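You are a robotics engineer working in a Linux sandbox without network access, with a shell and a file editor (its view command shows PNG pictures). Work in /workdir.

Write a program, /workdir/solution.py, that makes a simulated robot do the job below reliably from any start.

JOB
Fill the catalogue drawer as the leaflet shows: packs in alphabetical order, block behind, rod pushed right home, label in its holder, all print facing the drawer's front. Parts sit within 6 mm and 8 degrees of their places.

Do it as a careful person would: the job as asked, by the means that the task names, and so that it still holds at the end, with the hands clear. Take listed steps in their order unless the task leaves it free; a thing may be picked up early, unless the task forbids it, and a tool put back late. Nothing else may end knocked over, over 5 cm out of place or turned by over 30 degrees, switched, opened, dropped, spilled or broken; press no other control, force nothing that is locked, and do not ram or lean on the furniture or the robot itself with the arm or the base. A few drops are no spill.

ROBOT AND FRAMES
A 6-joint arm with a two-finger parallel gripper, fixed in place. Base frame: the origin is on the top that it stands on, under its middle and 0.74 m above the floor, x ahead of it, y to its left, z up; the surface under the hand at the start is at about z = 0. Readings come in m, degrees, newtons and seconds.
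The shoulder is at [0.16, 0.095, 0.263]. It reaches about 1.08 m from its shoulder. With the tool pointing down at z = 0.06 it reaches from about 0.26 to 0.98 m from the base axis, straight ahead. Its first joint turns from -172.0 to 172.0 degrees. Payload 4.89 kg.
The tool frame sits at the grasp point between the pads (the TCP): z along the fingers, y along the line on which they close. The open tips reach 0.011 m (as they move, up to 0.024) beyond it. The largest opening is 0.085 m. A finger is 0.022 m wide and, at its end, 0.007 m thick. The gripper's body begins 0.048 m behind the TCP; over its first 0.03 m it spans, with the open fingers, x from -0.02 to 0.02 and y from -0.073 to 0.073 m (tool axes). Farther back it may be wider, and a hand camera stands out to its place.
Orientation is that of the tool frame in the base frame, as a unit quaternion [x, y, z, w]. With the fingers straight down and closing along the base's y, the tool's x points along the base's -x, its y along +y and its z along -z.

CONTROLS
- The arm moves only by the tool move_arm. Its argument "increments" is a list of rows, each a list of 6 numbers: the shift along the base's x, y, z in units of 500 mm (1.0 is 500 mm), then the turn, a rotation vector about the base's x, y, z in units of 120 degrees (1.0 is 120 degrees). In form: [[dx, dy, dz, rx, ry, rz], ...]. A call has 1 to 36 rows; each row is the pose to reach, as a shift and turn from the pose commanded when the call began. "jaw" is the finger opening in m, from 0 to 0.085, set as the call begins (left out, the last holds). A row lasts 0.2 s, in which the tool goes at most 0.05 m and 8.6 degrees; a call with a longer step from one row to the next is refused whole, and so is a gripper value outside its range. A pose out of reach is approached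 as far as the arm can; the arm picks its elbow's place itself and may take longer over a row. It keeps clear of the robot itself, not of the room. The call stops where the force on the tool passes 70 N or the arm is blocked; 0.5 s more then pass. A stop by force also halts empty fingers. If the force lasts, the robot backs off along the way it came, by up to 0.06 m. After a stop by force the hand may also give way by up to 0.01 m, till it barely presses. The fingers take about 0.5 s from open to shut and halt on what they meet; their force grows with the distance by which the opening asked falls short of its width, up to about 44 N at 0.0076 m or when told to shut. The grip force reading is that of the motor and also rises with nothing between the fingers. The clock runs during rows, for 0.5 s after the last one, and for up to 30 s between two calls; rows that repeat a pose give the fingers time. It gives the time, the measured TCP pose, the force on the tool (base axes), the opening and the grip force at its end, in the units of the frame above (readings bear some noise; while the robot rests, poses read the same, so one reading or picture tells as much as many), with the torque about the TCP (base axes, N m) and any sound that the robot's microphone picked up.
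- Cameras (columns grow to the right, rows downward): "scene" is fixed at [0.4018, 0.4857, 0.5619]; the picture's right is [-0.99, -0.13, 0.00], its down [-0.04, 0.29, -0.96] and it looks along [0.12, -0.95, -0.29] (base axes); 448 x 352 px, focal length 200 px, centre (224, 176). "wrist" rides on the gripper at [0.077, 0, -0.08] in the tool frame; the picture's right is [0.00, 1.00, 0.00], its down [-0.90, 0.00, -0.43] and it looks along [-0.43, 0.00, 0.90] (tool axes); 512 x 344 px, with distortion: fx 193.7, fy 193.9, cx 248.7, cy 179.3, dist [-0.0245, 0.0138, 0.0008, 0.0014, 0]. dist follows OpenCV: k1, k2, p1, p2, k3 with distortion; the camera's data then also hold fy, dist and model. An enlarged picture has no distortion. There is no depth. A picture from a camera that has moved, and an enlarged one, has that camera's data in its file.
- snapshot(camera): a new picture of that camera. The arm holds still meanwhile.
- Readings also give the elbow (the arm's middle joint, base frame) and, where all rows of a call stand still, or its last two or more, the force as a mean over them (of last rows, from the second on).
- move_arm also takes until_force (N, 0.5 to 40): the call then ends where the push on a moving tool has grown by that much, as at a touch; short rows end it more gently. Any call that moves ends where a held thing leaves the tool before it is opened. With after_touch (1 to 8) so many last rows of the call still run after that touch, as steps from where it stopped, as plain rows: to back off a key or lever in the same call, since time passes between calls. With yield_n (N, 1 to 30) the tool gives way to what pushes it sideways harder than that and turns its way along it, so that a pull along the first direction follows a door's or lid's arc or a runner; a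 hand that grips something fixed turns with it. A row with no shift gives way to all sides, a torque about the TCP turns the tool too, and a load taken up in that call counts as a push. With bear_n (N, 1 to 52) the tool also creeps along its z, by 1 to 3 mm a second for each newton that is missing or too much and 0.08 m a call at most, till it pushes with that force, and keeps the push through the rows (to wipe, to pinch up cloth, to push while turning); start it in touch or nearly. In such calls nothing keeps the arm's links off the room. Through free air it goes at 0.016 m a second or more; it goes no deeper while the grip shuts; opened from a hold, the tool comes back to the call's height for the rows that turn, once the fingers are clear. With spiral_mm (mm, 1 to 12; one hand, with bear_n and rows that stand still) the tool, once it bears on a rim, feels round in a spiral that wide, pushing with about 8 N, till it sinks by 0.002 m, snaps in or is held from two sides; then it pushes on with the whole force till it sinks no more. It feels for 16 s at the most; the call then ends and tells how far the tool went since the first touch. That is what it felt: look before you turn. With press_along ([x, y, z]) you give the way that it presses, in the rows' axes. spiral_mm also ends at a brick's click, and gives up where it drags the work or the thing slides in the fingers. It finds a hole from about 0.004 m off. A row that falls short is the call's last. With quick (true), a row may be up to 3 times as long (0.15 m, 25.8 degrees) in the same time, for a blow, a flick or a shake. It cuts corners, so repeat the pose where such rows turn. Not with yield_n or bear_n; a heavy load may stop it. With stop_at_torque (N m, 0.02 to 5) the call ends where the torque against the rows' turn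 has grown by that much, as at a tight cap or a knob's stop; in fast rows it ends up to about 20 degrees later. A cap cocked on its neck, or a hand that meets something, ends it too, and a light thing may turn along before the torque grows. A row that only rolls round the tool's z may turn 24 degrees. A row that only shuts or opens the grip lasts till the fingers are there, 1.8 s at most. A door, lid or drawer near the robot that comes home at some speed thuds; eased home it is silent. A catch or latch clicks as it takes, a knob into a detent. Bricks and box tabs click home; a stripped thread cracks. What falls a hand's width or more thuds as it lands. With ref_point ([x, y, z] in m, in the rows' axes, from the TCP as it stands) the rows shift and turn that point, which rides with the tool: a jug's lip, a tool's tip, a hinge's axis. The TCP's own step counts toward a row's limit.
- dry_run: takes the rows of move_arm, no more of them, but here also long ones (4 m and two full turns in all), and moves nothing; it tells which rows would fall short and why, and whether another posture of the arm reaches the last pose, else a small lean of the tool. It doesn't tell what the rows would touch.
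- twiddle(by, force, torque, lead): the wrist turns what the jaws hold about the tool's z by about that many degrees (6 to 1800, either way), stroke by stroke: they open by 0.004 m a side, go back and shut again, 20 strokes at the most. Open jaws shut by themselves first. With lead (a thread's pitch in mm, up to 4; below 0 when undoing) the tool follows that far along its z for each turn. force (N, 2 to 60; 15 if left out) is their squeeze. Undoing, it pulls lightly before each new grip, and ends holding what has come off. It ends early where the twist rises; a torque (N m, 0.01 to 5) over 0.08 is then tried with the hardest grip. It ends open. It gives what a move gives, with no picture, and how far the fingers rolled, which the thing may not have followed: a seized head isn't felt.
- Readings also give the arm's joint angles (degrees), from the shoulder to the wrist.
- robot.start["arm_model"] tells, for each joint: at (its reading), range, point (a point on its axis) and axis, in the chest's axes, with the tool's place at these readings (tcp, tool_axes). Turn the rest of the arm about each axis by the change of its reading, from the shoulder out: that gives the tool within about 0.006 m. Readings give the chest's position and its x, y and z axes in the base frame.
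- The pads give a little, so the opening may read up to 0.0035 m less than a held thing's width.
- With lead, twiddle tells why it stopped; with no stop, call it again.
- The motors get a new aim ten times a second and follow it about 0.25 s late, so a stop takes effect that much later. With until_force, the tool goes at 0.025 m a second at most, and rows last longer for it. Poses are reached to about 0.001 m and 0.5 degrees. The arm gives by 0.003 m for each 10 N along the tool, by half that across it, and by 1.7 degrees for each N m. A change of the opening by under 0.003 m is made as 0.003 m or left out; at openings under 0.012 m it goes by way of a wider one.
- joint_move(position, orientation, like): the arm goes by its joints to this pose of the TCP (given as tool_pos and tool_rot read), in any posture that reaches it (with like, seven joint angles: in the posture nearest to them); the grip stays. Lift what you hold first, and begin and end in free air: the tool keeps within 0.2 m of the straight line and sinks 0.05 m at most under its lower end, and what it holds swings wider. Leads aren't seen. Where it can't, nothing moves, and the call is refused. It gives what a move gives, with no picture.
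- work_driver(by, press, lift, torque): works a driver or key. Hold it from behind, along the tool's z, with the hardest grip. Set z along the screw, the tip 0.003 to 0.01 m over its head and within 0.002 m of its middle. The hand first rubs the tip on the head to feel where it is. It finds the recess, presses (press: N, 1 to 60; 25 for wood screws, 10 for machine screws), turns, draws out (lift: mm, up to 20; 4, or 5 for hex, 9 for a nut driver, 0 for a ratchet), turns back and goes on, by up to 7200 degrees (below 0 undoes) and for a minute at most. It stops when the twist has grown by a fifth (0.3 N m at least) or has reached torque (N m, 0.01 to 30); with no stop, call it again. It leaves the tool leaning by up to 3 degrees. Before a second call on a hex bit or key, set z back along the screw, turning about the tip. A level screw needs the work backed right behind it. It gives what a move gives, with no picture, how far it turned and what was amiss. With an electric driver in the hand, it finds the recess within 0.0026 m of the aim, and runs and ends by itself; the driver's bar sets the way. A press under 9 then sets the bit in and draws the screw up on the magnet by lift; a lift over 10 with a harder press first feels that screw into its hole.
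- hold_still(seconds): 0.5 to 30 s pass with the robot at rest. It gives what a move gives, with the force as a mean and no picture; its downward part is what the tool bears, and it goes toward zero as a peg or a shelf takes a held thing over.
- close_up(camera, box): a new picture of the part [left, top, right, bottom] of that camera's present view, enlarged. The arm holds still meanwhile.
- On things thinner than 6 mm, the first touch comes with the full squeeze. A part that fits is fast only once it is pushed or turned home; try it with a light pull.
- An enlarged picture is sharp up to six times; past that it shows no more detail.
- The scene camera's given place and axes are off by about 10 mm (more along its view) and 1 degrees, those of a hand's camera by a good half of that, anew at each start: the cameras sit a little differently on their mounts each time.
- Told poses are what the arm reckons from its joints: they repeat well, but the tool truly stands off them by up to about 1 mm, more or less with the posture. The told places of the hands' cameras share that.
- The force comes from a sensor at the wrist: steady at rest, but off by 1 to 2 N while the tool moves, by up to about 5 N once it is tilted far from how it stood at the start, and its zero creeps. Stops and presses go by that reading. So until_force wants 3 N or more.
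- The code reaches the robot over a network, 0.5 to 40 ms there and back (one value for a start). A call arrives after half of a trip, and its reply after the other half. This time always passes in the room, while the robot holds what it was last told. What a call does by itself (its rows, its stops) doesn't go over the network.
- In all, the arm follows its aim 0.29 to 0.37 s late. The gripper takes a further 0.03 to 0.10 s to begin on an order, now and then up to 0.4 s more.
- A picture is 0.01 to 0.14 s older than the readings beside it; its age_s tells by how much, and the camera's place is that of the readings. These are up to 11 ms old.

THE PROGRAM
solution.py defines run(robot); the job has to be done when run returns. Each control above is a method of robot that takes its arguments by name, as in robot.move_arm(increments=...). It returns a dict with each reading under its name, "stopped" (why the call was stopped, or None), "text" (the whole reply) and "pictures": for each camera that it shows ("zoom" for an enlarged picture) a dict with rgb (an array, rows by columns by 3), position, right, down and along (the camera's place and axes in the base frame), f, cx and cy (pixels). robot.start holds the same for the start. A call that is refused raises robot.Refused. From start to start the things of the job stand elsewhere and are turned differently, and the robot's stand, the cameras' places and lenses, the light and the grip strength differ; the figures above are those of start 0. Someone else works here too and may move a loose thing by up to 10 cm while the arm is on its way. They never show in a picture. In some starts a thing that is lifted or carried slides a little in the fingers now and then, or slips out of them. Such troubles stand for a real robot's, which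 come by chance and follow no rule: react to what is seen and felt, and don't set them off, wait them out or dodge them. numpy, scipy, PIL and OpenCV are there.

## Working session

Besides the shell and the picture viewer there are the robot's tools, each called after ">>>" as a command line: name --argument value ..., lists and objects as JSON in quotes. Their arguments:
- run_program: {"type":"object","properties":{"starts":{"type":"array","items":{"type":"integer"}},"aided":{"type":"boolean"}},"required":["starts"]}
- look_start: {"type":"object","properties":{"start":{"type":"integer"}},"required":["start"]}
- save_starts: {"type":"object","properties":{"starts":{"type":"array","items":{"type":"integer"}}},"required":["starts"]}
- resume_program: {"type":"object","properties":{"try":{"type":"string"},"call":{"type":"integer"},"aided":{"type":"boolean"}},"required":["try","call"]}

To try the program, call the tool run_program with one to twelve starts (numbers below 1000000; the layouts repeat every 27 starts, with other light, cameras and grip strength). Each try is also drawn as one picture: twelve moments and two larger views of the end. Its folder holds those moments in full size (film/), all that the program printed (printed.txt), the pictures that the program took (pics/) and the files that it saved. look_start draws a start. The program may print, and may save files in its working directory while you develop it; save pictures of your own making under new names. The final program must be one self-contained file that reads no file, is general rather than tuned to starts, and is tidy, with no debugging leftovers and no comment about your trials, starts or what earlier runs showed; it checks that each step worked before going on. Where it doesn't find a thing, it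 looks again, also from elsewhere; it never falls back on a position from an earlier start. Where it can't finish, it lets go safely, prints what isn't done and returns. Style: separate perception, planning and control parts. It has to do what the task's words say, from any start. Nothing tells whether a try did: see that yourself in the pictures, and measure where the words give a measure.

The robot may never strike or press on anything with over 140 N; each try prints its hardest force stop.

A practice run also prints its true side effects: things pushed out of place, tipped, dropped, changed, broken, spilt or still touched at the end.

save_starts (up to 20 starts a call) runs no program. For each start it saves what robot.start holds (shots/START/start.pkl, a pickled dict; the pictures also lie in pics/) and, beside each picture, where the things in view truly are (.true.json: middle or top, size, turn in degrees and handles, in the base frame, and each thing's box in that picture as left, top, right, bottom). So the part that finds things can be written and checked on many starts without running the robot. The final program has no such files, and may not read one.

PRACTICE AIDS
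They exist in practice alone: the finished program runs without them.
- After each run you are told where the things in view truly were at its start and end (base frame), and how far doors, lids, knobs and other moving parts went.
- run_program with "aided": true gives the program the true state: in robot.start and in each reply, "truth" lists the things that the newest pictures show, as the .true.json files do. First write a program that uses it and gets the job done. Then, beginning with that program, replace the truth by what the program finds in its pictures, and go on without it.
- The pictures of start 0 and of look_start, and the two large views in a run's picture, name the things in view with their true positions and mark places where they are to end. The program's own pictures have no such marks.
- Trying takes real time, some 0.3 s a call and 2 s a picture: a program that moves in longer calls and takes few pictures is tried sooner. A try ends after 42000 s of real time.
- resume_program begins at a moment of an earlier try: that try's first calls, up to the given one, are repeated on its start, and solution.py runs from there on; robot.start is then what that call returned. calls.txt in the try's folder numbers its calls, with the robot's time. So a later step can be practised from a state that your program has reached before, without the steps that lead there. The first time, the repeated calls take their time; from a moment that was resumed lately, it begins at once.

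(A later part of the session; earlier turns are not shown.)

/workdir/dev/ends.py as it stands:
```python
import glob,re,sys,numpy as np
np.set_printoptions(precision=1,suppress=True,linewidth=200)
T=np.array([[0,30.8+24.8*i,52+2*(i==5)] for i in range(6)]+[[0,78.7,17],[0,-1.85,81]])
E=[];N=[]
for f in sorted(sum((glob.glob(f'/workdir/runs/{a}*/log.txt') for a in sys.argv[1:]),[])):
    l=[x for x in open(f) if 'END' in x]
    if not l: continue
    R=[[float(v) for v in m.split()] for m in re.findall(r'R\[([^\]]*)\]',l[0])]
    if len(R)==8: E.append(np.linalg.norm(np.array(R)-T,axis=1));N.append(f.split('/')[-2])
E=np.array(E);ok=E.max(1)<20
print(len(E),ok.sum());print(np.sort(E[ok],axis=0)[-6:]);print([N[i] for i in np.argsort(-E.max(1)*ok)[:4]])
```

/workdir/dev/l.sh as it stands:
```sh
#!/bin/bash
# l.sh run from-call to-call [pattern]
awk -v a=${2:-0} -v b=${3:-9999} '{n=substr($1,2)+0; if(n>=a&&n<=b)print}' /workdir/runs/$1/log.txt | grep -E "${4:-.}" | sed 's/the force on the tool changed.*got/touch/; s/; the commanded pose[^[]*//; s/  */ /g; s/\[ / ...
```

>>> run_program --starts '[400,401,402,403,404,405,406,407]' --aided false

```text
start 400: the program ran to its end; ended at 1048 s after 661 calls; force stops 0; side effects: none; picture: runs/096_start400/film.png
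truly, at the start (base frame, m): oak catalogue drawer middle [0.533, -0.251, 0.048], turned -101.0 degrees; red card pack middle [0.282, -0.506, 0.046], turned 106.0 degrees; yellow card pack middle [0.906, -0.178, 0.046], turned -140.0 degrees; green card pack middle [0.81, -0.372, 0.046], turned 166.0 degrees; blue card pack middle [0.738, -0.135, 0.046], turned -1.0 degrees; purple card pack middle [0.98, -0.369, 0.046], turned 19.0 degrees; follower block middle [0.689, -0.436, 0.048], turned 1.0 degrees; brass card rod middle [0.306, -0.312, 0.02], turned -78.0 degrees
truly, at the end (base frame, m): oak catalogue drawer middle [0.536, -0.252, 0.048], turned -101.0 degrees; red card pack middle [0.491, -0.244, 0.052], turned -101.0 degrees; yellow card pack middle [0.515, -0.249, 0.052], turned -101.0 degrees; green card pack middle [0.539, -0.253, 0.052], turned -101.0 degrees; blue card pack middle [0.562, -0.257, 0.052], turned -101.0 degrees; purple card pack middle [0.589, -0.263, 0.052], turned -100.0 degrees; follower block middle [0.613, -0.266, 0.054], turned -100.0 degrees; brass card rod middle [0.537, -0.252, 0.017], turned -101.0 degrees; drawer label middle [0.458, -0.237, 0.081], turned -101.0 degrees; rod rest middle [0.306, -0.312, 0.012], turned -168.0 degrees; slotted label stand middle [0.112, -0.301, 0.007], turned 176.0 degrees; catalogue leaflet middle [0.542, -0.602, 0.133], turned -179.0 degrees
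The drawer is filled.

start 401: the program ran to its end; ended at 668 s after 415 calls; force stops 0; side effects: none; picture: runs/096_start401/film.png
truly, at the start (base frame, m): oak catalogue drawer middle [0.271, 0.243, 0.048], turned -8.0 degrees; red card pack middle [0.459, -0.042, 0.046], turned -167.0 degrees; yellow card pack middle [0.154, 0.657, 0.046], turned -81.0 degrees; green card pack middle [0.431, 0.454, 0.046], turned -86.0 degrees; blue card pack middle [0.232, 0.491, 0.046], turned -89.0 degrees; purple card pack middle [0.318, 0.645, 0.046], turned -79.0 degrees; follower block middle [0.358, 0.444, 0.048], turned -61.0 degrees; brass card rod middle [0.261, -0.025, 0.02], turned -9.0 degrees; drawer label middle [0.268, -0.191, 0.022], turned -92.0 degrees; catalogue leaflet middle [0.579, 0.315, 0.133], turned -93.0 degrees; rod rest middle [0.261, -0.026, 0.012], turned -99.0 degrees
truly, at the end (base frame, m): oak catalogue drawer middle [0.269, 0.242, 0.048], turned -7.0 degrees; red card pack middle [0.265, 0.197, 0.052], turned -7.0 degrees; yellow card pack middle [0.268, 0.22, 0.052], turned -7.0 degrees; green card pack middle [0.27, 0.244, 0.052], turned -7.0 degrees; blue card pack middle [0.273, 0.268, 0.052], turned -7.0 degrees; purple card pack middle [0.277, 0.292, 0.052], turned -7.0 degrees; follower block middle [0.278, 0.316, 0.054], turned 173.0 degrees; brass card rod middle [0.27, 0.243, 0.016], turned -7.0 degrees; drawer label middle [0.26, 0.163, 0.081], turned -7.0 degrees; rod rest middle [0.26, -0.026, 0.012], turned -99.0 degrees; catalogue leaflet middle [0.579, 0.315, 0.133], turned -93.0 degrees
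The drawer is filled.

start 402: the program ran to its end; ended at 676 s after 404 calls; force stops 0; side effects: none; picture: runs/096_start402/film.png
truly, at the start (base frame, m): oak catalogue drawer middle [0.223, 0.496, 0.048], turned 118.0 degrees; red card pack middle [0.292, 0.285, 0.046], turned -64.0 degrees; yellow card pack middle [0.125, 0.869, 0.046], turned -57.0 degrees; green card pack middle [0.395, 0.622, 0.046], turned -77.0 degrees; blue card pack middle [0.178, 0.739, 0.046], turned 151.0 degrees; purple card pack middle [0.256, 0.939, 0.046], turned -110.0 degrees; follower block middle [0.287, 0.731, 0.048], turned -71.0 degrees; brass card rod middle [0.041, 0.21, 0.02], turned 35.0 degrees
truly, at the end (base frame, m): oak catalogue drawer middle [0.216, 0.492, 0.048], turned 132.0 degrees; red card pack middle [0.249, 0.524, 0.052], turned 132.0 degrees; yellow card pack middle [0.233, 0.506, 0.052], turned 132.0 degrees; green card pack middle [0.213, 0.489, 0.052], turned 132.0 degrees; blue card pack middle [0.194, 0.474, 0.052], turned 132.0 degrees; purple card pack middle [0.176, 0.458, 0.052], turned 132.0 degrees; follower block middle [0.159, 0.441, 0.054], turned 132.0 degrees; brass card rod middle [0.215, 0.492, 0.017], turned 132.0 degrees; drawer label middle [0.275, 0.545, 0.081], turned 132.0 degrees; catalogue leaflet middle [0.558, 0.487, 0.133], turned -95.0 degrees
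The drawer is filled.

start 403: the program ran to its end; ended at 656 s after 383 calls; force stops 0; side effects: none; picture: runs/096_start403/film.png
truly, at the start (base frame, m): oak catalogue drawer middle [0.319, 0.449, 0.048], turned -123.0 degrees; red card pack middle [0.289, 0.169, 0.046], turned -115.0 degrees; yellow card pack middle [0.099, 0.885, 0.046], turned -106.0 degrees; green card pack middle [0.43, 0.741, 0.046], turned -108.0 degrees; blue card pack middle [0.147, 0.712, 0.046], turned -57.0 degrees; purple card pack middle [0.244, 0.867, 0.046], turned 106.0 degrees; follower block middle [0.328, 0.636, 0.048], turned -175.0 degrees; brass card rod middle [0.106, 0.282, 0.02], turned -23.0 degrees; drawer label middle [0.453, 0.141, 0.022], turned -110.0 degrees; catalogue leaflet middle [0.58, 0.407, 0.133], turned -93.0 degrees; slotted label stand middle [0.453, 0.141, 0.007], turned -110.0 degrees; rod rest middle [0.106, 0.281, 0.012], turned -113.0 degrees
truly, at the end (base frame, m): oak catalogue drawer middle [0.32, 0.448, 0.048], turned -123.0 degrees; red card pack middle [0.282, 0.473, 0.052], turned -123.0 degrees; yellow card pack middle [0.302, 0.46, 0.052], turned -123.0 degrees; green card pack middle [0.323, 0.446, 0.052], turned -123.0 degrees; blue card pack middle [0.344, 0.432, 0.052], turned -123.0 degrees; purple card pack middle [0.365, 0.421, 0.052], turned -123.0 degrees; follower block middle [0.385, 0.407, 0.054], turned -123.0 degrees; brass card rod middle [0.321, 0.448, 0.017], turned -123.0 degrees; drawer label middle [0.253, 0.491, 0.081], turned -123.0 degrees; rod rest middle [0.106, 0.281, 0.012], turned -113.0 degrees; catalogue leaflet middle [0.58, 0.407, 0.133], turned -93.0 degrees
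The drawer is filled.

start 404: the program ran to its end; ended at 692 s after 405 calls; force stops 0; side effects: none; picture: runs/096_start404/film.png
truly, at the start (base frame, m): oak catalogue drawer middle [0.528, -0.287, 0.048], turned 83.0 degrees; red card pack middle [0.27, -0.359, 0.046], turned 149.0 degrees; yellow card pack middle [0.946, -0.189, 0.046], turned 174.0 degrees; green card pack middle [0.747, -0.414, 0.046], turned -152.0 degrees; blue card pack middle [0.749, -0.097, 0.046], turned -141.0 degrees; purple card pack middle [0.957, -0.334, 0.046], turned -172.0 degrees; follower block middle [0.783, -0.313, 0.048], turned 173.0 degrees; brass card rod middle [0.306, -0.149, 0.02], turned -88.0 degrees; catalogue leaflet middle [0.591, -0.61, 0.133], turned -177.0 degrees; rod rest middle [0.306, -0.149, 0.012], turned -178.0 degrees
truly, at the end (base frame, m): oak catalogue drawer middle [0.525, -0.287, 0.048], turned 83.0 degrees; red card pack middle [0.57, -0.29, 0.052], turned 83.0 degrees; yellow card pack middle [0.546, -0.288, 0.052], turned 83.0 degrees; green card pack middle [0.522, -0.288, 0.052], turned 83.0 degrees; blue card pack middle [0.497, -0.282, 0.052], turned 83.0 degrees; purple card pack middle [0.473, -0.28, 0.052], turned 83.0 degrees; follower block middle [0.448, -0.278, 0.054], turned -97.0 degrees; brass card rod middle [0.524, -0.286, 0.017], turned 83.0 degrees; drawer label middle [0.604, -0.296, 0.081], turned 83.0 degrees; catalogue leaflet middle [0.591, -0.61, 0.133], turned -177.0 degrees
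The drawer is filled.

start 405: the program ran to its end; ended at 654 s after 392 calls; force stops 0; side effects: none; picture: runs/096_start405/film.png
truly, at the start (base frame, m): oak catalogue drawer middle [0.544, -0.336, 0.048], turned -92.0 degrees; red card pack middle [0.288, -0.414, 0.046], turned -53.0 degrees; yellow card pack middle [0.765, -0.104, 0.046], turned 139.0 degrees; green card pack middle [0.744, -0.415, 0.046], turned -21.0 degrees; blue card pack middle [0.766, -0.223, 0.046], turned 147.0 degrees; purple card pack middle [0.955, -0.332, 0.046], turned -156.0 degrees; follower block middle [0.779, -0.309, 0.048], turned 177.0 degrees; brass card rod middle [0.254, -0.103, 0.02], turned -85.0 degrees; drawer label middle [0.151, -0.313, 0.022], turned -149.0 degrees; slotted label stand middle [0.151, -0.313, 0.007], turned -149.0 degrees; catalogue leaflet middle [0.567, -0.581, 0.133], turned 176.0 degrees
truly, at the end (base frame, m): oak catalogue drawer middle [0.548, -0.337, 0.048], turned -91.0 degrees; red card pack middle [0.501, -0.336, 0.052], turned -91.0 degrees; yellow card pack middle [0.525, -0.337, 0.052], turned -91.0 degrees; green card pack middle [0.551, -0.336, 0.052], turned -91.0 degrees; blue card pack middle [0.577, -0.338, 0.052], turned -91.0 degrees; purple card pack middle [0.601, -0.337, 0.052], turned -91.0 degrees; follower block middle [0.625, -0.34, 0.054], turned -91.0 degrees; brass card rod middle [0.549, -0.337, 0.017], turned -91.0 degrees; drawer label middle [0.469, -0.335, 0.081], turned -92.0 degrees; catalogue leaflet middle [0.567, -0.581, 0.133], turned 176.0 degrees; slotted label stand middle [0.152, -0.313, 0.007], turned -149.0 degrees
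The drawer is filled.

start 406: the program ran to its end; ended at 755 s after 479 calls; force stops 0; side effects: none; picture: runs/096_start406/film.png
truly, at the start (base frame, m): oak catalogue drawer middle [0.292, 0.511, 0.048], turned 8.0 degrees; red card pack middle [0.317, 0.22, 0.046], turned -64.0 degrees; yellow card pack middle [0.197, 0.859, 0.046], turned -7.0 degrees; green card pack middle [0.409, 0.775, 0.046], turned -78.0 degrees; blue card pack middle [0.106, 0.659, 0.046], turned -111.0 degrees; purple card pack middle [0.326, 0.892, 0.046], turned -97.0 degrees; follower block middle [0.271, 0.741, 0.048], turned -85.0 degrees; brass card rod middle [0.173, 0.178, 0.02], turned -33.0 degrees; drawer label middle [0.497, 0.12, 0.022], turned -89.0 degrees; catalogue leaflet middle [0.576, 0.387, 0.133], turned -84.0 degrees; slotted label stand middle [0.497, 0.12, 0.007], turned -89.0 degrees
truly, at the end (base frame, m): oak catalogue drawer middle [0.292, 0.514, 0.048], turned 8.0 degrees; red card pack middle [0.298, 0.469, 0.052], turned 8.0 degrees; yellow card pack middle [0.295, 0.493, 0.052], turned 8.0 degrees; green card pack middle [0.292, 0.518, 0.052], turned 8.0 degrees; blue card pack middle [0.29, 0.542, 0.052], turned 8.0 degrees; purple card pack middle [0.285, 0.567, 0.052], turned 8.0 degrees; follower block middle [0.282, 0.591, 0.054], turned 8.0 degrees; brass card rod middle [0.292, 0.515, 0.017], turned 8.0 degrees; drawer label middle [0.304, 0.435, 0.081], turned 8.0 degrees; catalogue leaflet middle [0.576, 0.387, 0.133], turned -84.0 degrees; rod rest middle [0.172, 0.179, 0.012], turned -123.0 degrees
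The drawer is filled.

start 407: the program ran to its end; ended at 1155 s after 627 calls; force stops 0; side effects: none; picture: runs/096_start407/film.png
truly, at the start (base frame, m): oak catalogue drawer middle [0.547, -0.306, 0.048], turned 124.0 degrees; red card pack middle [0.351, -0.339, 0.046], turned -123.0 degrees; yellow card pack middle [0.898, -0.101, 0.046], turned -121.0 degrees; green card pack middle [0.833, -0.442, 0.046], turned 10.0 degrees; blue card pack middle [0.782, -0.228, 0.046], turned 163.0 degrees; purple card pack middle [0.913, -0.356, 0.046], turned -155.0 degrees; follower block middle [0.755, -0.328, 0.048], turned -137.0 degrees; brass card rod middle [0.38, -0.117, 0.02], turned -62.0 degrees; drawer label middle [0.106, -0.279, 0.022], turned 162.0 degrees; rod rest middle [0.379, -0.118, 0.012], turned -152.0 degrees
truly, at the end (base frame, m): oak catalogue drawer middle [0.545, -0.307, 0.048], turned 124.0 degrees; red card pack middle [0.583, -0.282, 0.052], turned 124.0 degrees; yellow card pack middle [0.563, -0.295, 0.052], turned 124.0 degrees; green card pack middle [0.543, -0.308, 0.052], turned 124.0 degrees; blue card pack middle [0.521, -0.322, 0.052], turned 124.0 degrees; purple card pack middle [0.501, -0.335, 0.052], turned 124.0 degrees; follower block middle [0.481, -0.349, 0.054], turned -56.0 degrees; brass card rod middle [0.544, -0.308, 0.017], turned 124.0 degrees; drawer label middle [0.611, -0.263, 0.081], turned 124.0 degrees; rod rest middle [0.379, -0.117, 0.012], turned -152.0 degrees; catalogue leaflet middle [0.524, -0.601, 0.133], turned 178.0 degrees
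The drawer is filled.
```

```bash
cd /workdir && cat dev/judge.py; python dev/judge.py <<'E'
400 533 -251 -101 | 536 -252 48 -101, 491 -244 52 -101, 515 -249 52 -101, 539 -253 52 -101, 562 -257 52 -101, 589 -263 52 -100, 613 -266 54 -100, 537 -252 17 -101, 458 -237 81 -101
401 271 243 -8 | 269 242 48 -7, 265 197 52 -7, 268 220 52 -7, 270 244 52 -7, 273 268 52 -7, 277 292 52 -7, 278 316 54 173, 270 243 16 -7, 260 163 81 -7
402 223 496 118 | 216 492 48 132, 249 524 52 132, 233 506 52 132, 213 489 52 132, 194 474 52 132, 176 458 52 132, 159 441 54 132, 215 492 17 132, 275 545 81 132
403 319 449 -123 | 320 448 48 -123, 282 473 52 -123, 302 460 52 -123, 323 446 52 -123, 344 432 52 -123, 365 421 52 -123, 385 407 54 -123, 321 448 17 -123, 253 491 81 -123
404 528 -287 83 | 525 -287 48 83, 570 -290 52 83, 546 -288 52 83, 522 -288 52 83, 497 -282 52 83, 473 -280 52 83, 448 -278 54 -97, 524 -286 17 83, 604 -296 81 83
405 544 -336 -92 | 548 -337 48 -91, 501 -336 52 -91, 525 -337 52 -91, 551 -336 52 -91, 577 -338 52 -91, 601 -337 52 -91, 625 -340 54 -91, 549 -337 17 -91, 469 -335 81 -92
406 292 511 8 | 292 514 48 8, 298 469 52 8, 295 493 52 8, 292 518 52 8, 290 542 52 8, 285 567 52 8, 282 591 54 8, 292 515 17 8, 304 435 81 8
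407 547 -306 124 | 545 -307 48 124, 583 -282 52 124, 563 -295 52 124, 543 -308 52 124, 521 -322 52 124, 501 -335 52 124, 481 -349 54 -56, 544 -308 17 124, 611 -263 81 124
E
```

```text
# lines: start  dx0 dy0 dyaw0 | drawer, 5 packs, block, rod, label as x y z yaw (mm, deg)
import sys,numpy as np
np.set_printoptions(precision=1,suppress=True,linewidth=200)
T=np.array([[0,30.8+24.8*i,52+2*(i==5)] for i in range(6)]+[[0,78.7,17],[0,-1.85,81]])
for l in sys.stdin:
    if not l.strip(): continue
    v=np.array(l.replace('|',' ').replace(',',' ').split(),float);s,d0,E=int(v[0]),v[1:4],v[4:].reshape(9,4);d=E[0];a=np.radians(d[3])
    R=np.array([[np.cos(a),-np.sin(a)],[np.sin(a),np.cos(a)]]);L=np.c_[(E[1:,:2]-d[:2])@R+(0,77.7),E[1:,2]]
    ang=np.abs((E[1:,3]-d[3]+180)%360-180);ang[5]=min(ang[5],180-ang[5]);e=np.linalg.norm(L-T,axis=1)
    print(s,'OK ' if e.max()<6 and ang.max()<8 else 'BAD',e,'max deg',ang.max(),'drawer moved',round(np.hypot(*(d[:2]-d0[:2]))),'mm',(d[3]-d0[2]+180)%360-180,'deg')
400 OK  [1.4 1.4 0.6 1.  1.9 1.5 0.2 0.2] max deg 1.0 drawer moved 3 mm 0.0 deg
401 OK  [2.3 1.7 1.  1.4 2.5 2.6 1.3 0.7] max deg 0.0 drawer moved 2 mm 1.0 deg
402 OK  [2.  1.  1.6 1.6 1.5 0.7 0.7 0.3] max deg 0.0 drawer moved 8 mm 14.0 deg
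403 OK  [1.4 0.5 0.9 1.4 1.9 1.  0.6 0.4] max deg 0.0 drawer moved 1 mm 0.0 deg
404 OK  [3.1 1.9 1.4 1.8 0.6 0.6 0.9 0.7] max deg 0.0 drawer moved 3 mm 0.0 deg
405 OK  [0.2 1.  1.1 1.6 1.2 1.7 0.  0.8] max deg 1.0 drawer moved 4 mm 1.0 deg
406 OK  [1.5 0.9 1.4 2.  1.2 1.  0.1 1. ] max deg 0.0 drawer moved 3 mm 0.0 deg
407 OK  [1.5 0.5 0.6 1.3 1.4 1.1 0.5 0.5] max deg 0.0 drawer moved 2 mm 0.0 deg
```

View /workdir/runs/096_start404/film.png

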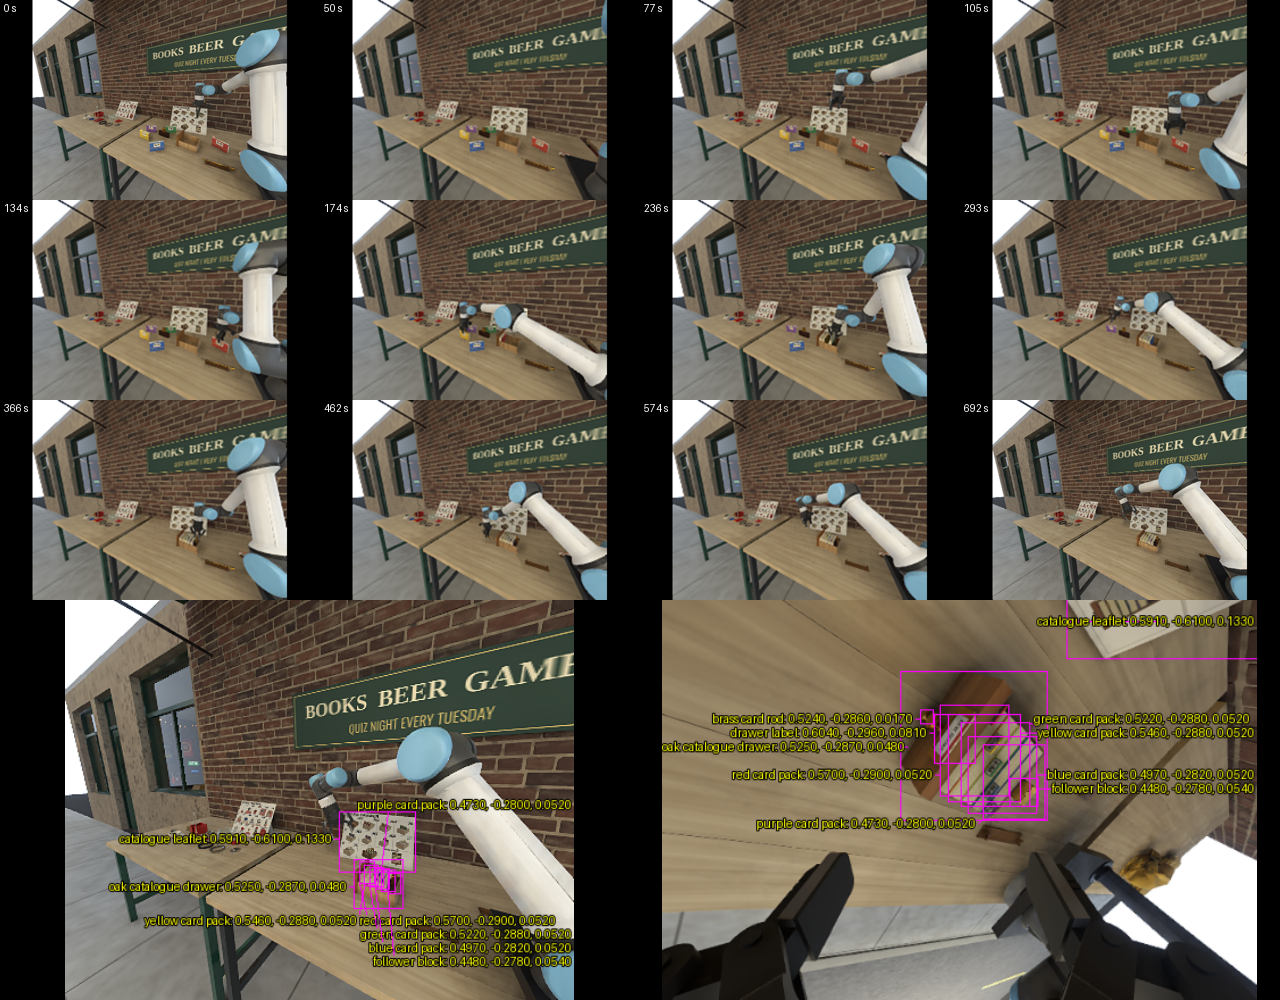

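```bash
cd /workdir && grep -n -i -A14 "def block_shape\|def block_grips\|def block_course" src/*.py | head -80; ls dev | head -80; ls *.png dev/*.png 2>/dev/null | head -30
```

```text
src/b_shapes.py:104:def block_shape():
src/b_shapes.py-105-    shape = Shape(4)
src/b_shapes.py-106-    shape.box((-62.5, 62.5), (-12, 12), (0, 52))
src/b_shapes.py-107-    shape.box((-15.8, 15.8), (-8.6, 8.6), (52, 95.6), glossy=True)
src/b_shapes.py-108-    shape.paint("walnut", (-55, -42, -28, 28, 42, 55), (-5, 5), [52])
src/b_shapes.py-109-    shape.paint("walnut", range(-54, 55, 27), (-12, 12), (20, 42))
src/b_shapes.py-110-    shape.paint("brass", (-9, 0, 9), [0], [96])
src/b_shapes.py-111-    shape.paint("brass", (-8, 8), (-9, 9), (62, 74, 86))
src/b_shapes.py-112-    shape.paint("brass", (-16, 16), [0], (62, 74, 86))
src/b_shapes.py-113-    return shape
src/b_shapes.py-114-
src/b_shapes.py-115-
src/b_shapes.py-116-def drawer_shape():
src/b_shapes.py-117-    """The origin is at the foot of the front's outer face."""
src/b_shapes.py-118-    shape = Shape(6)
--
src/d_plan.py:229:def block_grips():
src/d_plan.py-230-    return [Grip(seat, width, 15 * MM, tilt, roll, cost=cost, foot=(0.012, BLOCK_HEIGHT))
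src/d_plan.py-231-            for headings, width, cost, rolls in (((0, 180), 18 * MM, 0, (0, 8, -8)), ((90, 270), 32 * MM, 1, [0]))
src/d_plan.py-232-            for seat in sides(0, BLOCK_HEIGHT, headings) for tilt in (0, 12, -12, 24, -24) for roll in rolls]
src/d_plan.py-233-
src/d_plan.py-234-
src/d_plan.py-235-def follower_grips():
src/d_plan.py-236-    """Deep on the block's handle, to move it along the drawer."""
src/d_plan.py-237-    return [Grip(seat, 18 * MM, (18 - abs(tilt) / 5) * MM, tilt, spare=0.012)
src/d_plan.py-238-            for seat in sides(0, BLOCK_HEIGHT) for tilt in (0, 12, -12, 24, -24)]
src/d_plan.py-239-
src/d_plan.py-240-
src/d_plan.py-241-def label_grips():
src/d_plan.py-242-    """By its faces; where the hand has no room for that, by its ends."""
src/d_plan.py-243-    tilts = (0, 10, -10, 20, -20, 30, -30)
--
src/d_plan.py:352:def block_course():
src/d_plan.py-353-    """The block comes down over the back wall, which is lower than the packs, and then moves up to them."""
src/d_plan.py-354-    return [shift(0, back, up) @ slot(5) for back, up in
src/d_plan.py-355-            ((0.014, CRUISE), (0.014, 0.06), (0.0008, 0.057), (0.0008, 0.003), (0, 0.003), (0, 0.001))]
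src/d_plan.py-356-
src/d_plan.py-357-
src/d_plan.py-358-def rod_course():
src/d_plan.py-359-    """The rod is first held over the drawer, from where the camera sees both."""
src/d_plan.py-360-    return [shift(z=up) @ rod_at(inserted) for inserted, up in
src/d_plan.py-361-            ((0.1, CRUISE + 0.02), (-0.035, CRUISE), (-0.035, 0), (-0.005, 0), (ROD_STARTED, 0))]
src/d_plan.py-362-
src/d_plan.py-363-
src/d_plan.py-364-def knob_course():
src/d_plan.py-365-    return [rod_at(ROD_STARTED - 8 * MM, DROOP), rod_at(ROD_STARTED), rod_at(ROD_THREADED)]
src/d_plan.py-366-
base0.py
build.sh
collect.py
db.sh
ed.py
ends.py
fing.py
from.sh
fuzz.py
fz_draw.py
hist.py
hooks.py
judge.py
l.sh
lab.sh
layouts.pkl
layouts.py
lib.py
measure.py
mklayouts.py
mont.py
moved.py
o.sh
off.pkl
ortho0.py
rb.sh
showdata.py
slips.py
src_v2
src_v3
src_v4
src_v5
src_v6
src_v7
src_v8
stat3.py
t_askew.py
t_cal.py
t_col.py
t_find.py
t_fing.py
t_fing2.py
t_hand.py
t_hand2.py
t_hand3.py
t_lab.py
t_lab2.py
t_plan.py
t_pole.py
t_rod.py
t_route.py
t_self.py
t_stock.py
t_stock2.py
t_survey.py
t_v.py
tri.py
x_chaos.py
x_drawer.py
x_main.py
x_resume.py
```

>>> run_program --starts '[408,409,410,411,412,413,414,415]' --aided false

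```text
start 408: the program ran to its end; ended at 680 s after 411 calls; force stops 0; side effects: none; picture: runs/097_start408/film.png
truly, at the start (base frame, m): oak catalogue drawer middle [0.552, -0.314, 0.048], turned 23.0 degrees; red card pack middle [0.322, -0.293, 0.046], turned -135.0 degrees; yellow card pack middle [0.893, -0.103, 0.046], turned -149.0 degrees; green card pack middle [0.748, -0.428, 0.046], turned 21.0 degrees; blue card pack middle [0.669, -0.117, 0.046], turned 122.0 degrees; purple card pack middle [0.924, -0.442, 0.046], turned 76.0 degrees; follower block middle [0.794, -0.241, 0.048], turned 179.0 degrees; brass card rod middle [0.37, -0.124, 0.02], turned -99.0 degrees; drawer label middle [0.218, -0.274, 0.022], turned -173.0 degrees; rod rest middle [0.37, -0.124, 0.012], turned 171.0 degrees
truly, at the end (base frame, m): oak catalogue drawer middle [0.551, -0.317, 0.048], turned 24.0 degrees; red card pack middle [0.569, -0.359, 0.052], turned 24.0 degrees; yellow card pack middle [0.562, -0.337, 0.052], turned 24.0 degrees; green card pack middle [0.551, -0.314, 0.052], turned 24.0 degrees; blue card pack middle [0.541, -0.291, 0.052], turned 24.0 degrees; purple card pack middle [0.53, -0.268, 0.052], turned 24.0 degrees; follower block middle [0.52, -0.246, 0.054], turned -156.0 degrees; brass card rod middle [0.551, -0.316, 0.016], turned 24.0 degrees; drawer label middle [0.583, -0.39, 0.081], turned 24.0 degrees; catalogue leaflet middle [0.475, -0.606, 0.133], turned 179.0 degrees
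The drawer is filled.

start 409: the program ran to its end; ended at 683 s after 408 calls; force stops 0; side effects: none; picture: runs/097_start409/film.png
truly, at the start (base frame, m): oak catalogue drawer middle [0.178, 0.38, 0.048], turned 82.0 degrees; red card pack middle [0.35, 0.226, 0.046], turned -60.0 degrees; yellow card pack middle [0.156, 0.778, 0.046], turned 119.0 degrees; green card pack middle [0.327, 0.681, 0.046], turned -89.0 degrees; blue card pack middle [0.048, 0.563, 0.046], turned -139.0 degrees; purple card pack middle [0.376, 0.702, 0.046], turned -95.0 degrees; follower block middle [0.254, 0.609, 0.048], turned -65.0 degrees; brass card rod middle [0.216, 0.135, 0.02], turned -12.0 degrees; drawer label middle [0.328, 0.104, 0.022], turned -87.0 degrees; catalogue leaflet middle [0.551, 0.428, 0.133], turned -82.0 degrees; slotted label stand middle [0.328, 0.104, 0.007], turned -87.0 degrees; rod rest middle [0.216, 0.135, 0.012], turned -102.0 degrees
truly, at the end (base frame, m): oak catalogue drawer middle [0.175, 0.382, 0.048], turned 69.0 degrees; red card pack middle [0.219, 0.366, 0.052], turned 69.0 degrees; yellow card pack middle [0.196, 0.375, 0.052], turned 69.0 degrees; green card pack middle [0.173, 0.382, 0.052], turned 69.0 degrees; blue card pack middle [0.152, 0.393, 0.052], turned 69.0 degrees; purple card pack middle [0.128, 0.399, 0.052], turned 69.0 degrees; follower block middle [0.106, 0.409, 0.054], turned 69.0 degrees; brass card rod middle [0.174, 0.383, 0.016], turned 69.0 degrees; drawer label middle [0.249, 0.354, 0.081], turned 69.0 degrees; slotted label stand middle [0.328, 0.104, 0.007], turned -87.0 degrees; rod rest middle [0.216, 0.135, 0.012], turned -102.0 degrees; catalogue leaflet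 middle [0.551, 0.428, 0.133], turned -82.0 degrees
The drawer is filled.

start 410: the program ran to its end; ended at 726 s after 438 calls; force stops 0; side effects: none; picture: runs/097_start410/film.png
truly, at the start (base frame, m): oak catalogue drawer middle [0.33, 0.431, 0.048], turned 92.0 degrees; red card pack middle [0.268, 0.101, 0.046], turned -82.0 degrees; yellow card pack middle [0.23, 0.744, 0.046], turned 92.0 degrees; green card pack middle [0.4, 0.654, 0.046], turned -101.0 degrees; blue card pack middle [0.22, 0.558, 0.046], turned 165.0 degrees; purple card pack middle [0.281, 0.826, 0.046], turned 90.0 degrees; follower block middle [0.323, 0.611, 0.048], turned -83.0 degrees; brass card rod middle [0.154, 0.182, 0.02], turned -38.0 degrees; drawer label middle [0.476, 0.1, 0.022], turned -72.0 degrees; catalogue leaflet middle [0.59, 0.491, 0.133], turned -103.0 degrees; slotted label stand middle [0.476, 0.1, 0.007], turned -72.0 degrees; rod rest middle [0.154, 0.181, 0.012], turned -128.0 degrees
truly, at the end (base frame, m): oak catalogue drawer middle [0.332, 0.43, 0.048], turned 93.0 degrees; red card pack middle [0.376, 0.433, 0.052], turned 93.0 degrees; yellow card pack middle [0.352, 0.432, 0.052], turned 93.0 degrees; green card pack middle [0.328, 0.43, 0.052], turned 93.0 degrees; blue card pack middle [0.303, 0.428, 0.052], turned 93.0 degrees; purple card pack middle [0.279, 0.426, 0.052], turned 93.0 degrees; follower block middle [0.255, 0.425, 0.054], turned -87.0 degrees; brass card rod middle [0.331, 0.43, 0.017], turned 93.0 degrees; drawer label middle [0.411, 0.434, 0.081], turned 93.0 degrees; catalogue leaflet middle [0.59, 0.491, 0.133], turned -103.0 degrees; slotted label stand middle [0.476, 0.1,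 0.007], turned -72.0 degrees
The drawer is filled.

start 411: the program ran to its end; ended at 622 s after 388 calls; force stops 0; side effects: none; picture: runs/097_start411/film.png
truly, at the start (base frame, m): oak catalogue drawer middle [0.51, -0.313, 0.048], turned -146.0 degrees; red card pack middle [0.283, -0.324, 0.046], turned -162.0 degrees; yellow card pack middle [0.859, -0.16, 0.046], turned 155.0 degrees; green card pack middle [0.736, -0.392, 0.046], turned -157.0 degrees; blue card pack middle [0.648, -0.09, 0.046], turned 3.0 degrees; purple card pack middle [0.923, -0.285, 0.046], turned -165.0 degrees; follower block middle [0.724, -0.306, 0.048], turned 166.0 degrees; brass card rod middle [0.215, -0.226, 0.02], turned -74.0 degrees; drawer label middle [0.176, -0.326, 0.022], turned 173.0 degrees
truly, at the end (base frame, m): oak catalogue drawer middle [0.515, -0.32, 0.048], turned -145.0 degrees; red card pack middle [0.487, -0.283, 0.052], turned -145.0 degrees; yellow card pack middle [0.502, -0.302, 0.052], turned -145.0 degrees; green card pack middle [0.516, -0.322, 0.052], turned -145.0 degrees; blue card pack middle [0.531, -0.342, 0.052], turned -145.0 degrees; purple card pack middle [0.546, -0.363, 0.052], turned -145.0 degrees; follower block middle [0.559, -0.383, 0.054], turned -145.0 degrees; brass card rod middle [0.515, -0.32, 0.017], turned -145.0 degrees; drawer label middle [0.469, -0.254, 0.081], turned -145.0 degrees; rod rest middle [0.215, -0.226, 0.012], turned -164.0 degrees; slotted label stand middle [0.176, -0.326, 0.007], turned 173.0 degrees; catalogue leaflet middle [0.506, -0.584, 0.133], turned -175.0 degrees
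The drawer is filled.

start 412: the program ran to its end; ended at 1021 s after 636 calls; force stops 0; side effects: none; picture: runs/097_start412/film.png
truly, at the start (base frame, m): oak catalogue drawer middle [0.349, 0.441, 0.048], turned 69.0 degrees; red card pack middle [0.366, 0.258, 0.046], turned -158.0 degrees; yellow card pack middle [0.176, 0.914, 0.046], turned 127.0 degrees; green card pack middle [0.409, 0.701, 0.046], turned -55.0 degrees; blue card pack middle [0.163, 0.617, 0.046], turned 92.0 degrees; purple card pack middle [0.317, 0.876, 0.046], turned -118.0 degrees; follower block middle [0.23, 0.698, 0.048], turned 81.0 degrees; brass card rod middle [0.239, 0.171, 0.02], turned -9.0 degrees; drawer label middle [0.463, 0.189, 0.022], turned -82.0 degrees; catalogue leaflet middle [0.609, 0.466, 0.133], turned -90.0 degrees; rod rest middle [0.239, 0.171, 0.012], turned -99.0 degrees
truly, at the end (base frame, m): oak catalogue drawer middle [0.349, 0.441, 0.048], turned 68.0 degrees; red card pack middle [0.393, 0.425, 0.052], turned 68.0 degrees; yellow card pack middle [0.37, 0.433, 0.052], turned 68.0 degrees; green card pack middle [0.348, 0.442, 0.052], turned 68.0 degrees; blue card pack middle [0.325, 0.45, 0.052], turned 68.0 degrees; purple card pack middle [0.297, 0.461, 0.052], turned 68.0 degrees; follower block middle [0.275, 0.469, 0.054], turned 68.0 degrees; brass card rod middle [0.348, 0.441, 0.017], turned 68.0 degrees; drawer label middle [0.422, 0.411, 0.081], turned 68.0 degrees; catalogue leaflet middle [0.609, 0.466, 0.133], turned -90.0 degrees; slotted label stand middle [0.463, 0.189, 0.007], turned -82.0 degrees; rod rest middle [0.238, 0.171, 0.012], turned -99.0 degrees
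The drawer is filled.

start 413: the program ran to its end; ended at 736 s after 449 calls; force stops 0; side effects: none; picture: runs/097_start413/film.png
truly, at the start (base frame, m): oak catalogue drawer middle [0.57, -0.305, 0.048], turned -153.0 degrees; red card pack middle [0.261, -0.335, 0.046], turned -85.0 degrees; yellow card pack middle [0.801, -0.155, 0.046], turned 170.0 degrees; green card pack middle [0.776, -0.409, 0.046], turned -5.0 degrees; blue card pack middle [0.727, -0.097, 0.046], turned -177.0 degrees; purple card pack middle [0.924, -0.263, 0.046], turned 88.0 degrees; follower block middle [0.809, -0.294, 0.048], turned 145.0 degrees; brass card rod middle [0.208, -0.181, 0.02], turned -120.0 degrees; drawer label middle [0.142, -0.287, 0.022], turned 166.0 degrees; rod rest middle [0.207, -0.18, 0.012], turned 150.0 degrees
truly, at the end (base frame, m): oak catalogue drawer middle [0.571, -0.307, 0.048], turned -154.0 degrees; red card pack middle [0.55, -0.266, 0.052], turned -154.0 degrees; yellow card pack middle [0.56, -0.288, 0.052], turned -154.0 degrees; green card pack middle [0.572, -0.309, 0.052], turned -154.0 degrees; blue card pack middle [0.583, -0.332, 0.052], turned -154.0 degrees; purple card pack middle [0.595, -0.354, 0.052], turned -154.0 degrees; follower block middle [0.605, -0.376, 0.054], turned 26.0 degrees; brass card rod middle [0.571, -0.308, 0.017], turned -154.0 degrees; drawer label middle [0.536, -0.236, 0.081], turned -154.0 degrees; rod rest middle [0.208, -0.18, 0.012], turned 150.0 degrees; catalogue leaflet middle [0.541, -0.594, 0.133], turned -179.0 degrees
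The drawer is filled.

start 414: the program ran to its end; ended at 624 s after 389 calls; force stops 0; side effects: none; picture: runs/097_start414/film.png
truly, at the start (base frame, m): oak catalogue drawer middle [0.516, -0.233, 0.048], turned -94.0 degrees; red card pack middle [0.392, -0.372, 0.046], turned -167.0 degrees; yellow card pack middle [0.892, -0.16, 0.046], turned -167.0 degrees; green card pack middle [0.815, -0.431, 0.046], turned 157.0 degrees; blue card pack middle [0.745, -0.172, 0.046], turned 37.0 degrees; purple card pack middle [0.91, -0.27, 0.046], turned 156.0 degrees; follower block middle [0.704, -0.32, 0.048], turned 153.0 degrees; brass card rod middle [0.26, -0.29, 0.02], turned -71.0 degrees; drawer label middle [0.279, -0.455, 0.022], turned -175.0 degrees; slotted label stand middle [0.279, -0.455, 0.007], turned -175.0 degrees; rod rest middle [0.259, -0.29, 0.012], turned -161.0 degrees; catalogue leaflet middle [0.67, -0.601, 0.133], turned -175.0 degrees
truly, at the end (base frame, m): oak catalogue drawer middle [0.52, -0.234, 0.048], turned -93.0 degrees; red card pack middle [0.475, -0.23, 0.052], turned -94.0 degrees; yellow card pack middle [0.5, -0.232, 0.052], turned -93.0 degrees; green card pack middle [0.524, -0.234, 0.052], turned -93.0 degrees; blue card pack middle [0.548, -0.235, 0.052], turned -93.0 degrees; purple card pack middle [0.572, -0.238, 0.052], turned -93.0 degrees; follower block middle [0.596, -0.238, 0.054], turned 87.0 degrees; brass card rod middle [0.521, -0.234, 0.017], turned -93.0 degrees; drawer label middle [0.441, -0.229, 0.081], turned -94.0 degrees; rod rest middle [0.259, -0.289, 0.012], turned -161.0 degrees; slotted label stand middle [0.279, -0.455, 0.007], turned -175.0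 degrees
The drawer is filled.

start 415: the program ran to its end; ended at 688 s after 408 calls; force stops 0; side effects: none; picture: runs/097_start415/film.png
truly, at the start (base frame, m): oak catalogue drawer middle [0.217, 0.546, 0.048], turned 54.0 degrees; red card pack middle [0.363, 0.322, 0.046], turned -34.0 degrees; yellow card pack middle [0.056, 0.863, 0.046], turned -71.0 degrees; green card pack middle [0.343, 0.743, 0.046], turned -57.0 degrees; blue card pack middle [0.045, 0.695, 0.046], turned -82.0 degrees; purple card pack middle [0.207, 0.952, 0.046], turned 156.0 degrees; follower block middle [0.149, 0.782, 0.048], turned -115.0 degrees; brass card rod middle [0.135, 0.22, 0.02], turned 7.0 degrees; drawer label middle [0.394, 0.226, 0.022], turned -110.0 degrees; rod rest middle [0.135, 0.22, 0.012], turned -83.0 degrees
truly, at the end (base frame, m): oak catalogue drawer middle [0.216, 0.548, 0.048], turned 41.0 degrees; red card pack middle [0.247, 0.514, 0.052], turned 41.0 degrees; yellow card pack middle [0.231, 0.532, 0.052], turned 41.0 degrees; green card pack middle [0.214, 0.551, 0.052], turned 41.0 degrees; blue card pack middle [0.198, 0.569, 0.052], turned 41.0 degrees; purple card pack middle [0.179, 0.588, 0.052], turned 41.0 degrees; follower block middle [0.164, 0.607, 0.054], turned 41.0 degrees; brass card rod middle [0.215, 0.548, 0.017], turned 41.0 degrees; drawer label middle [0.268, 0.488, 0.081], turned 41.0 degrees; catalogue leaflet middle [0.518, 0.605, 0.133], turned -88.0 degrees; rod rest middle [0.135, 0.22, 0.012], turned -83.0 degrees
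The drawer is filled.
```

```bash
cd /workdir && python dev/judge.py <<'E'
408 552 -314 23 | 551 -317 48 24, 569 -359 52 24, 562 -337 52 24, 551 -314 52 24, 541 -291 52 24, 530 -268 52 24, 520 -246 54 -156, 551 -316 16 24, 583 -390 81 24
409 178 380 82 | 175 382 48 69, 219 366 52 69, 196 375 52 69, 173 382 52 69, 152 393 52 69, 128 399 52 69, 106 409 54 69, 174 383 16 69, 249 354 81 69
410 330 431 92 | 332 430 48 93, 376 433 52 93, 352 432 52 93, 328 430 52 93, 303 428 52 93, 279 426 52 93, 255 425 54 -87, 331 430 17 93, 411 434 81 93
411 510 -313 -146 | 515 -320 48 -145, 487 -283 52 -145, 502 -302 52 -145, 516 -322 52 -145, 531 -342 52 -145, 546 -363 52 -145, 559 -383 54 -145, 515 -320 17 -145, 469 -254 81 -145
412 349 441 69 | 349 441 48 68, 393 425 52 68, 370 433 52 68, 348 442 52 68, 325 450 52 68, 297 461 52 68, 275 469 54 68, 348 441 17 68, 422 411 81 68
413 570 -305 -153 | 571 -307 48 -154, 550 -266 52 -154, 560 -288 52 -154, 572 -309 52 -154, 583 -332 52 -154, 595 -354 52 -154, 605 -376 54 26, 571 -308 17 -154, 536 -236 81 -154
414 516 -233 -94 | 520 -234 48 -93, 475 -230 52 -94, 500 -232 52 -93, 524 -234 52 -93, 548 -235 52 -93, 572 -238 52 -93, 596 -238 54 87, 521 -234 17 -93, 441 -229 81 -94
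415 217 546 54 | 216 548 48 41, 247 514 52 41, 231 532 52 41, 214 551 52 41, 198 569 52 41, 179 588 52 41, 164 607 54 41, 215 548 17 41, 268 488 81 41
E
cat dev/o.sh; cat dev/slips.py; ls runs/097_start412 | head; ls runs/097_start412/pics | wc -l; head -20 runs/097_start412/calls.txt; cat runs/097_start412/printed.txt
```

```text
408 OK  [1.4 2.  1.2 1.5 1.3 0.7 1.1 0.5] max deg 0.0 drawer moved 3 mm 1.0 deg
409 OK  [0.8 1.  1.1 2.9 2.5 3.  1.2 0.6] max deg 0.0 drawer moved 4 mm -13.0 deg
410 OK  [2.9 2.2 1.3 1.6 1.5 1.  0.1 0.5] max deg 0.0 drawer moved 2 mm 1.0 deg
411 OK  [1.8 0.3 0.6 0.6 1.  0.3 1.  0.9] max deg 0.0 drawer moved 9 mm 1.0 deg
412 OK  [1.7 0.6 1.5 2.  3.5 2.7 0.4 0.8] max deg 0.0 drawer moved 0 mm -1.0 deg
413 OK  [1.2 1.6 0.5 0.3 1.1 0.4 0.4 0.5] max deg 0.0 drawer moved 2 mm -1.0 deg
414 OK  [2.4 2.2 1.3 0.7 1.3 1.  0.1 0.9] max deg 1.0 drawer moved 4 mm 1.0 deg
415 OK  [1.4 0.8 1.  0.2 2.7 1.6 0.8 0.2] max deg 0.0 drawer moved 2 mm -13.0 deg
#!/bin/bash
# o.sh NNN: overview of a batch
cd /workdir; for d in runs/$1_*; do r=$(basename $d); echo "== $r"; dev/l.sh $r 0 9999 'SETBACK|CHAOS|Error|askew|DRAG|SHORT' | cut -c1-100 | uniq -f2 -c | sed 's/^ *1 //' | head -${2:-14}; done; python dev/ends.py $1 | tail -8 | sed -n "1p;7,8p"
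import glob,re,sys
out=[];picks=0
for f in sorted(glob.glob('/workdir/runs/*/log.txt')):
    if int(f.split('/')[-2][:3])<int(sys.argv[1]): continue
    g=None;chaos=False;z=None
    for l in open(f):
        m=re.match(r'\[(\d+) (\d+)\] (.*)',l)
        if not m: continue
        t=int(m[2]);s=m[3]
        if s.startswith('gripped'): g=t;chaos=False;picks+=1
        if s.startswith('CHAOS'): chaos=True
        if s.startswith('STOP'): z=re.findall(r', ([-\d.]+)\] [\d.]+$',s)
        if 'slipped out' in s and s.startswith('SETBACK') and not chaos and g: out.append(f"{f.split('/')[-2]}:{s.split()[2]} +{t-g}s z{z[0][:5] if z else ''}")
print(picks,'picks;',len(out),'; '.join(out))
calls.txt
film
film.png
pics
printed.txt
solution.py
276
1 0.1 s dry_run
2 2.3 s move_arm
3 2.3 s snapshot
4 2.4 s dry_run
5 4.4 s move_arm
6 4.4 s snapshot
7 4.5 s dry_run
8 6.5 s move_arm
9 6.6 s snapshot
10 6.6 s dry_run
11 8.6 s move_arm
12 8.7 s snapshot
13 8.7 s dry_run
14 10.8 s move_arm
15 10.8 s snapshot
16 10.8 s dry_run
17 12.9 s move_arm
18 12.9 s snapshot
19 13.0 s dry_run
20 15.0 s move_arm
The drawer is filled.
```

```bash
cd /workdir && for d in runs/096_* runs/097_*; do echo "$d $(awk '{$1="";$2="";$3="";print}' $d/calls.txt | sort | uniq -c | tr '\n' ';' | tr -s ' ')"; done; ls runs/097_start412/pics | tail -12; cat dev/mont.py; sed -n 1,122p src/a_head.py
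```

```text
runs/096_start400  131 close_up; 167 dry_run; 351 move_arm; 12 snapshot;
runs/096_start401  84 close_up; 88 dry_run; 236 move_arm; 7 snapshot;
runs/096_start402  79 close_up; 86 dry_run; 232 move_arm; 7 snapshot;
runs/096_start403  77 close_up; 84 dry_run; 215 move_arm; 7 snapshot;
runs/096_start404  83 close_up; 90 dry_run; 225 move_arm; 7 snapshot;
runs/096_start405  78 close_up; 85 dry_run; 222 move_arm; 7 snapshot;
runs/096_start406  97 close_up; 113 dry_run; 260 move_arm; 9 snapshot;
runs/096_start407  128 close_up; 162 dry_run; 316 move_arm; 21 snapshot;
runs/097_start408  82 close_up; 87 dry_run; 235 move_arm; 7 snapshot;
runs/097_start409  80 close_up; 86 dry_run; 235 move_arm; 7 snapshot;
runs/097_start410  87 close_up; 94 dry_run; 250 move_arm; 7 snapshot;
runs/097_start411  77 close_up; 85 dry_run; 219 move_arm; 7 snapshot;
runs/097_start412  126 close_up; 151 dry_run; 349 move_arm; 10 snapshot;
runs/097_start413  90 close_up; 103 dry_run; 249 move_arm; 7 snapshot;
runs/097_start414  77 close_up; 84 dry_run; 221 move_arm; 7 snapshot;
runs/097_start415  80 close_up; 86 dry_run; 235 move_arm; 7 snapshot;
678_zoom.json
678_zoom.png
679_zoom.json
679_zoom.png
682_zoom.json
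682_zoom.png
683_zoom.json
683_zoom.png
686_zoom.json
686_zoom.png
687_zoom.json
687_zoom.png
import sys,numpy as np
from PIL import Image
# mont.py out cols rot scale files...
out,cols,rot,sc=sys.argv[1],int(sys.argv[2]),int(sys.argv[3]),float(sys.argv[4]); F=sys.argv[5:]
from PIL import ImageDraw
I=[Image.open(f).convert('RGB').rotate(rot,expand=True) for f in F]
I=[i.resize((int(i.width*sc),int(i.height*sc)),Image.LANCZOS) for i in I]
w=max(i.width for i in I);h=max(i.height for i in I)
M=Image.new('RGB',(w*cols,h*((len(I)+cols-1)//cols)))
for k,i in enumerate(I):
    ImageDraw.Draw(i).text((2,2),F[k].split('/')[-1][:-4],fill=(255,0,255))
    M.paste(i,(k%cols*w,k//cols*h))
M.save(out)
"""Fill a catalogue drawer: five card packs, the follower block, the rod, the label.

Parts of this file: geometry, shapes, perception, planning, control, the job.
Lengths are in metres and angles in degrees; a pose is a 4 x 4 matrix.
"""
import contextlib
import copy
import functools
import itertools

import cv2
import numpy as np
from scipy.spatial import ConvexHull
from scipy.spatial.transform import Rotation

MM = 0.001
UP = np.array([0.0, 0.0, 1.0])


class Setback(Exception):
    """A step did not work; it may be tried again once the things in doubt have been found anew."""

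    def __init__(self, reason, *in_doubt):
        super().__init__(reason)
        self.in_doubt = in_doubt


# ============================================================================
# Geometry
# ============================================================================

def frame(rotation=None, position=(0.0, 0.0, 0.0)):
    pose = np.eye(4)
    if rotation is not None:
        pose[:3, :3] = rotation
    pose[:3, 3] = position
    return pose


def shift(x=0.0, y=0.0, z=0.0):
    return frame(position=(x, y, z))


def turn(axis, degrees):
    i, j = {"x": (1, 2), "y": (2, 0), "z": (0, 1)}[axis]
    c, s = np.cos(np.radians(degrees)), np.sin(np.radians(degrees))
    pose = np.eye(4)
    pose[i, i], pose[i, j], pose[j, i], pose[j, j] = c, -s, s, c
    return pose


def inverse(pose):
    return np.linalg.inv(pose)


def apply(pose, points):
    return np.asarray(points) @ pose[:3, :3].T + pose[:3, 3]


def from_twist(twist):
    """Pose of a shift (m) and a rotation vector (radians)."""
    return frame(cv2.Rodrigues(np.array(twist[3:], float))[0], twist[:3])


def to_twist(pose):
    return np.r_[pose[:3, 3], Rotation.from_matrix(pose[:3, :3]).as_rotvec()]


def adjoint(pose):
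    """Carries a small twist from the pose's own frame to its parent's."""
    rotation = pose[:3, :3]
    lever = np.cross(np.eye(3), pose[:3, 3]) @ rotation
    return np.block([[rotation, lever], [np.zeros((3, 3)), rotation]])


def apart(first, second):
    """Distance and angle between two poses."""
    chord = np.linalg.norm(first[:3, :3] - second[:3, :3]) / np.sqrt(8)
    return np.linalg.norm(first[:3, 3] - second[:3, 3]), 2 * np.degrees(np.arcsin(min(chord, 1.0)))


def blend(first, second, share):
    twist = to_twist(inverse(first) @ second)
    return first @ from_twist(twist * share)


def bearing(vector):
    return np.degrees(np.arctan2(vector[1], vector[0]))


def wrap(degrees):
    return (degrees + 180.0) % 360.0 - 180.0


def unit(vector):
    return np.asarray(vector) / (np.linalg.norm(vector, axis=-1, keepdims=True) + 1e-12)


def about(pivot, move):
    """The move, carried out in the pivot's frame."""
    return pivot @ move @ inverse(pivot)


def upright(pose):
    """The pose set level on the table."""
    return shift(*pose[:2, 3]) @ turn("z", bearing(pose[:3, 0]))


DOWN = turn("y", 180)


class Boxes:
    """Solid boxes, given as pairs of a pose and the (low, high) corners of boxes in it."""

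    def __init__(self, solids):
        self.backs = np.array([inverse(pose @ frame(position=box.mean(0))) for pose, boxes in solids for box in boxes])
        self.halves = np.vstack([(boxes[:, 1] - boxes[:, 0]) / 2 for _, boxes in solids])

    def distances(self, points):
        """From each point to the nearest box; below zero inside it."""
        beyond = np.abs(self.backs[:, :3, :3] @ points.T + self.backs[:, :3, 3:]) - self.halves[..., None]
        return (np.sqrt((beyond.clip(0) ** 2).sum(1)) + beyond.max(1).clip(None, 0)).min(0)
```

```bash
cd /workdir && F=""; for d in runs/096_* runs/097_*; do f=$(ls $d/pics/*_zoom.png | sort -V | tail -1); cp $f /tmp/end_$(basename $d | sed 's/.*start//').png; done; python dev/mont.py /tmp/ends.png 4 0 0.55 /tmp/end_4*.png; python -c "
from PIL import Image;print(Image.open('/tmp/ends.png').size, Image.open('/tmp/end_400.png').size)"
```

```text
(1124, 760) (512, 346)
```

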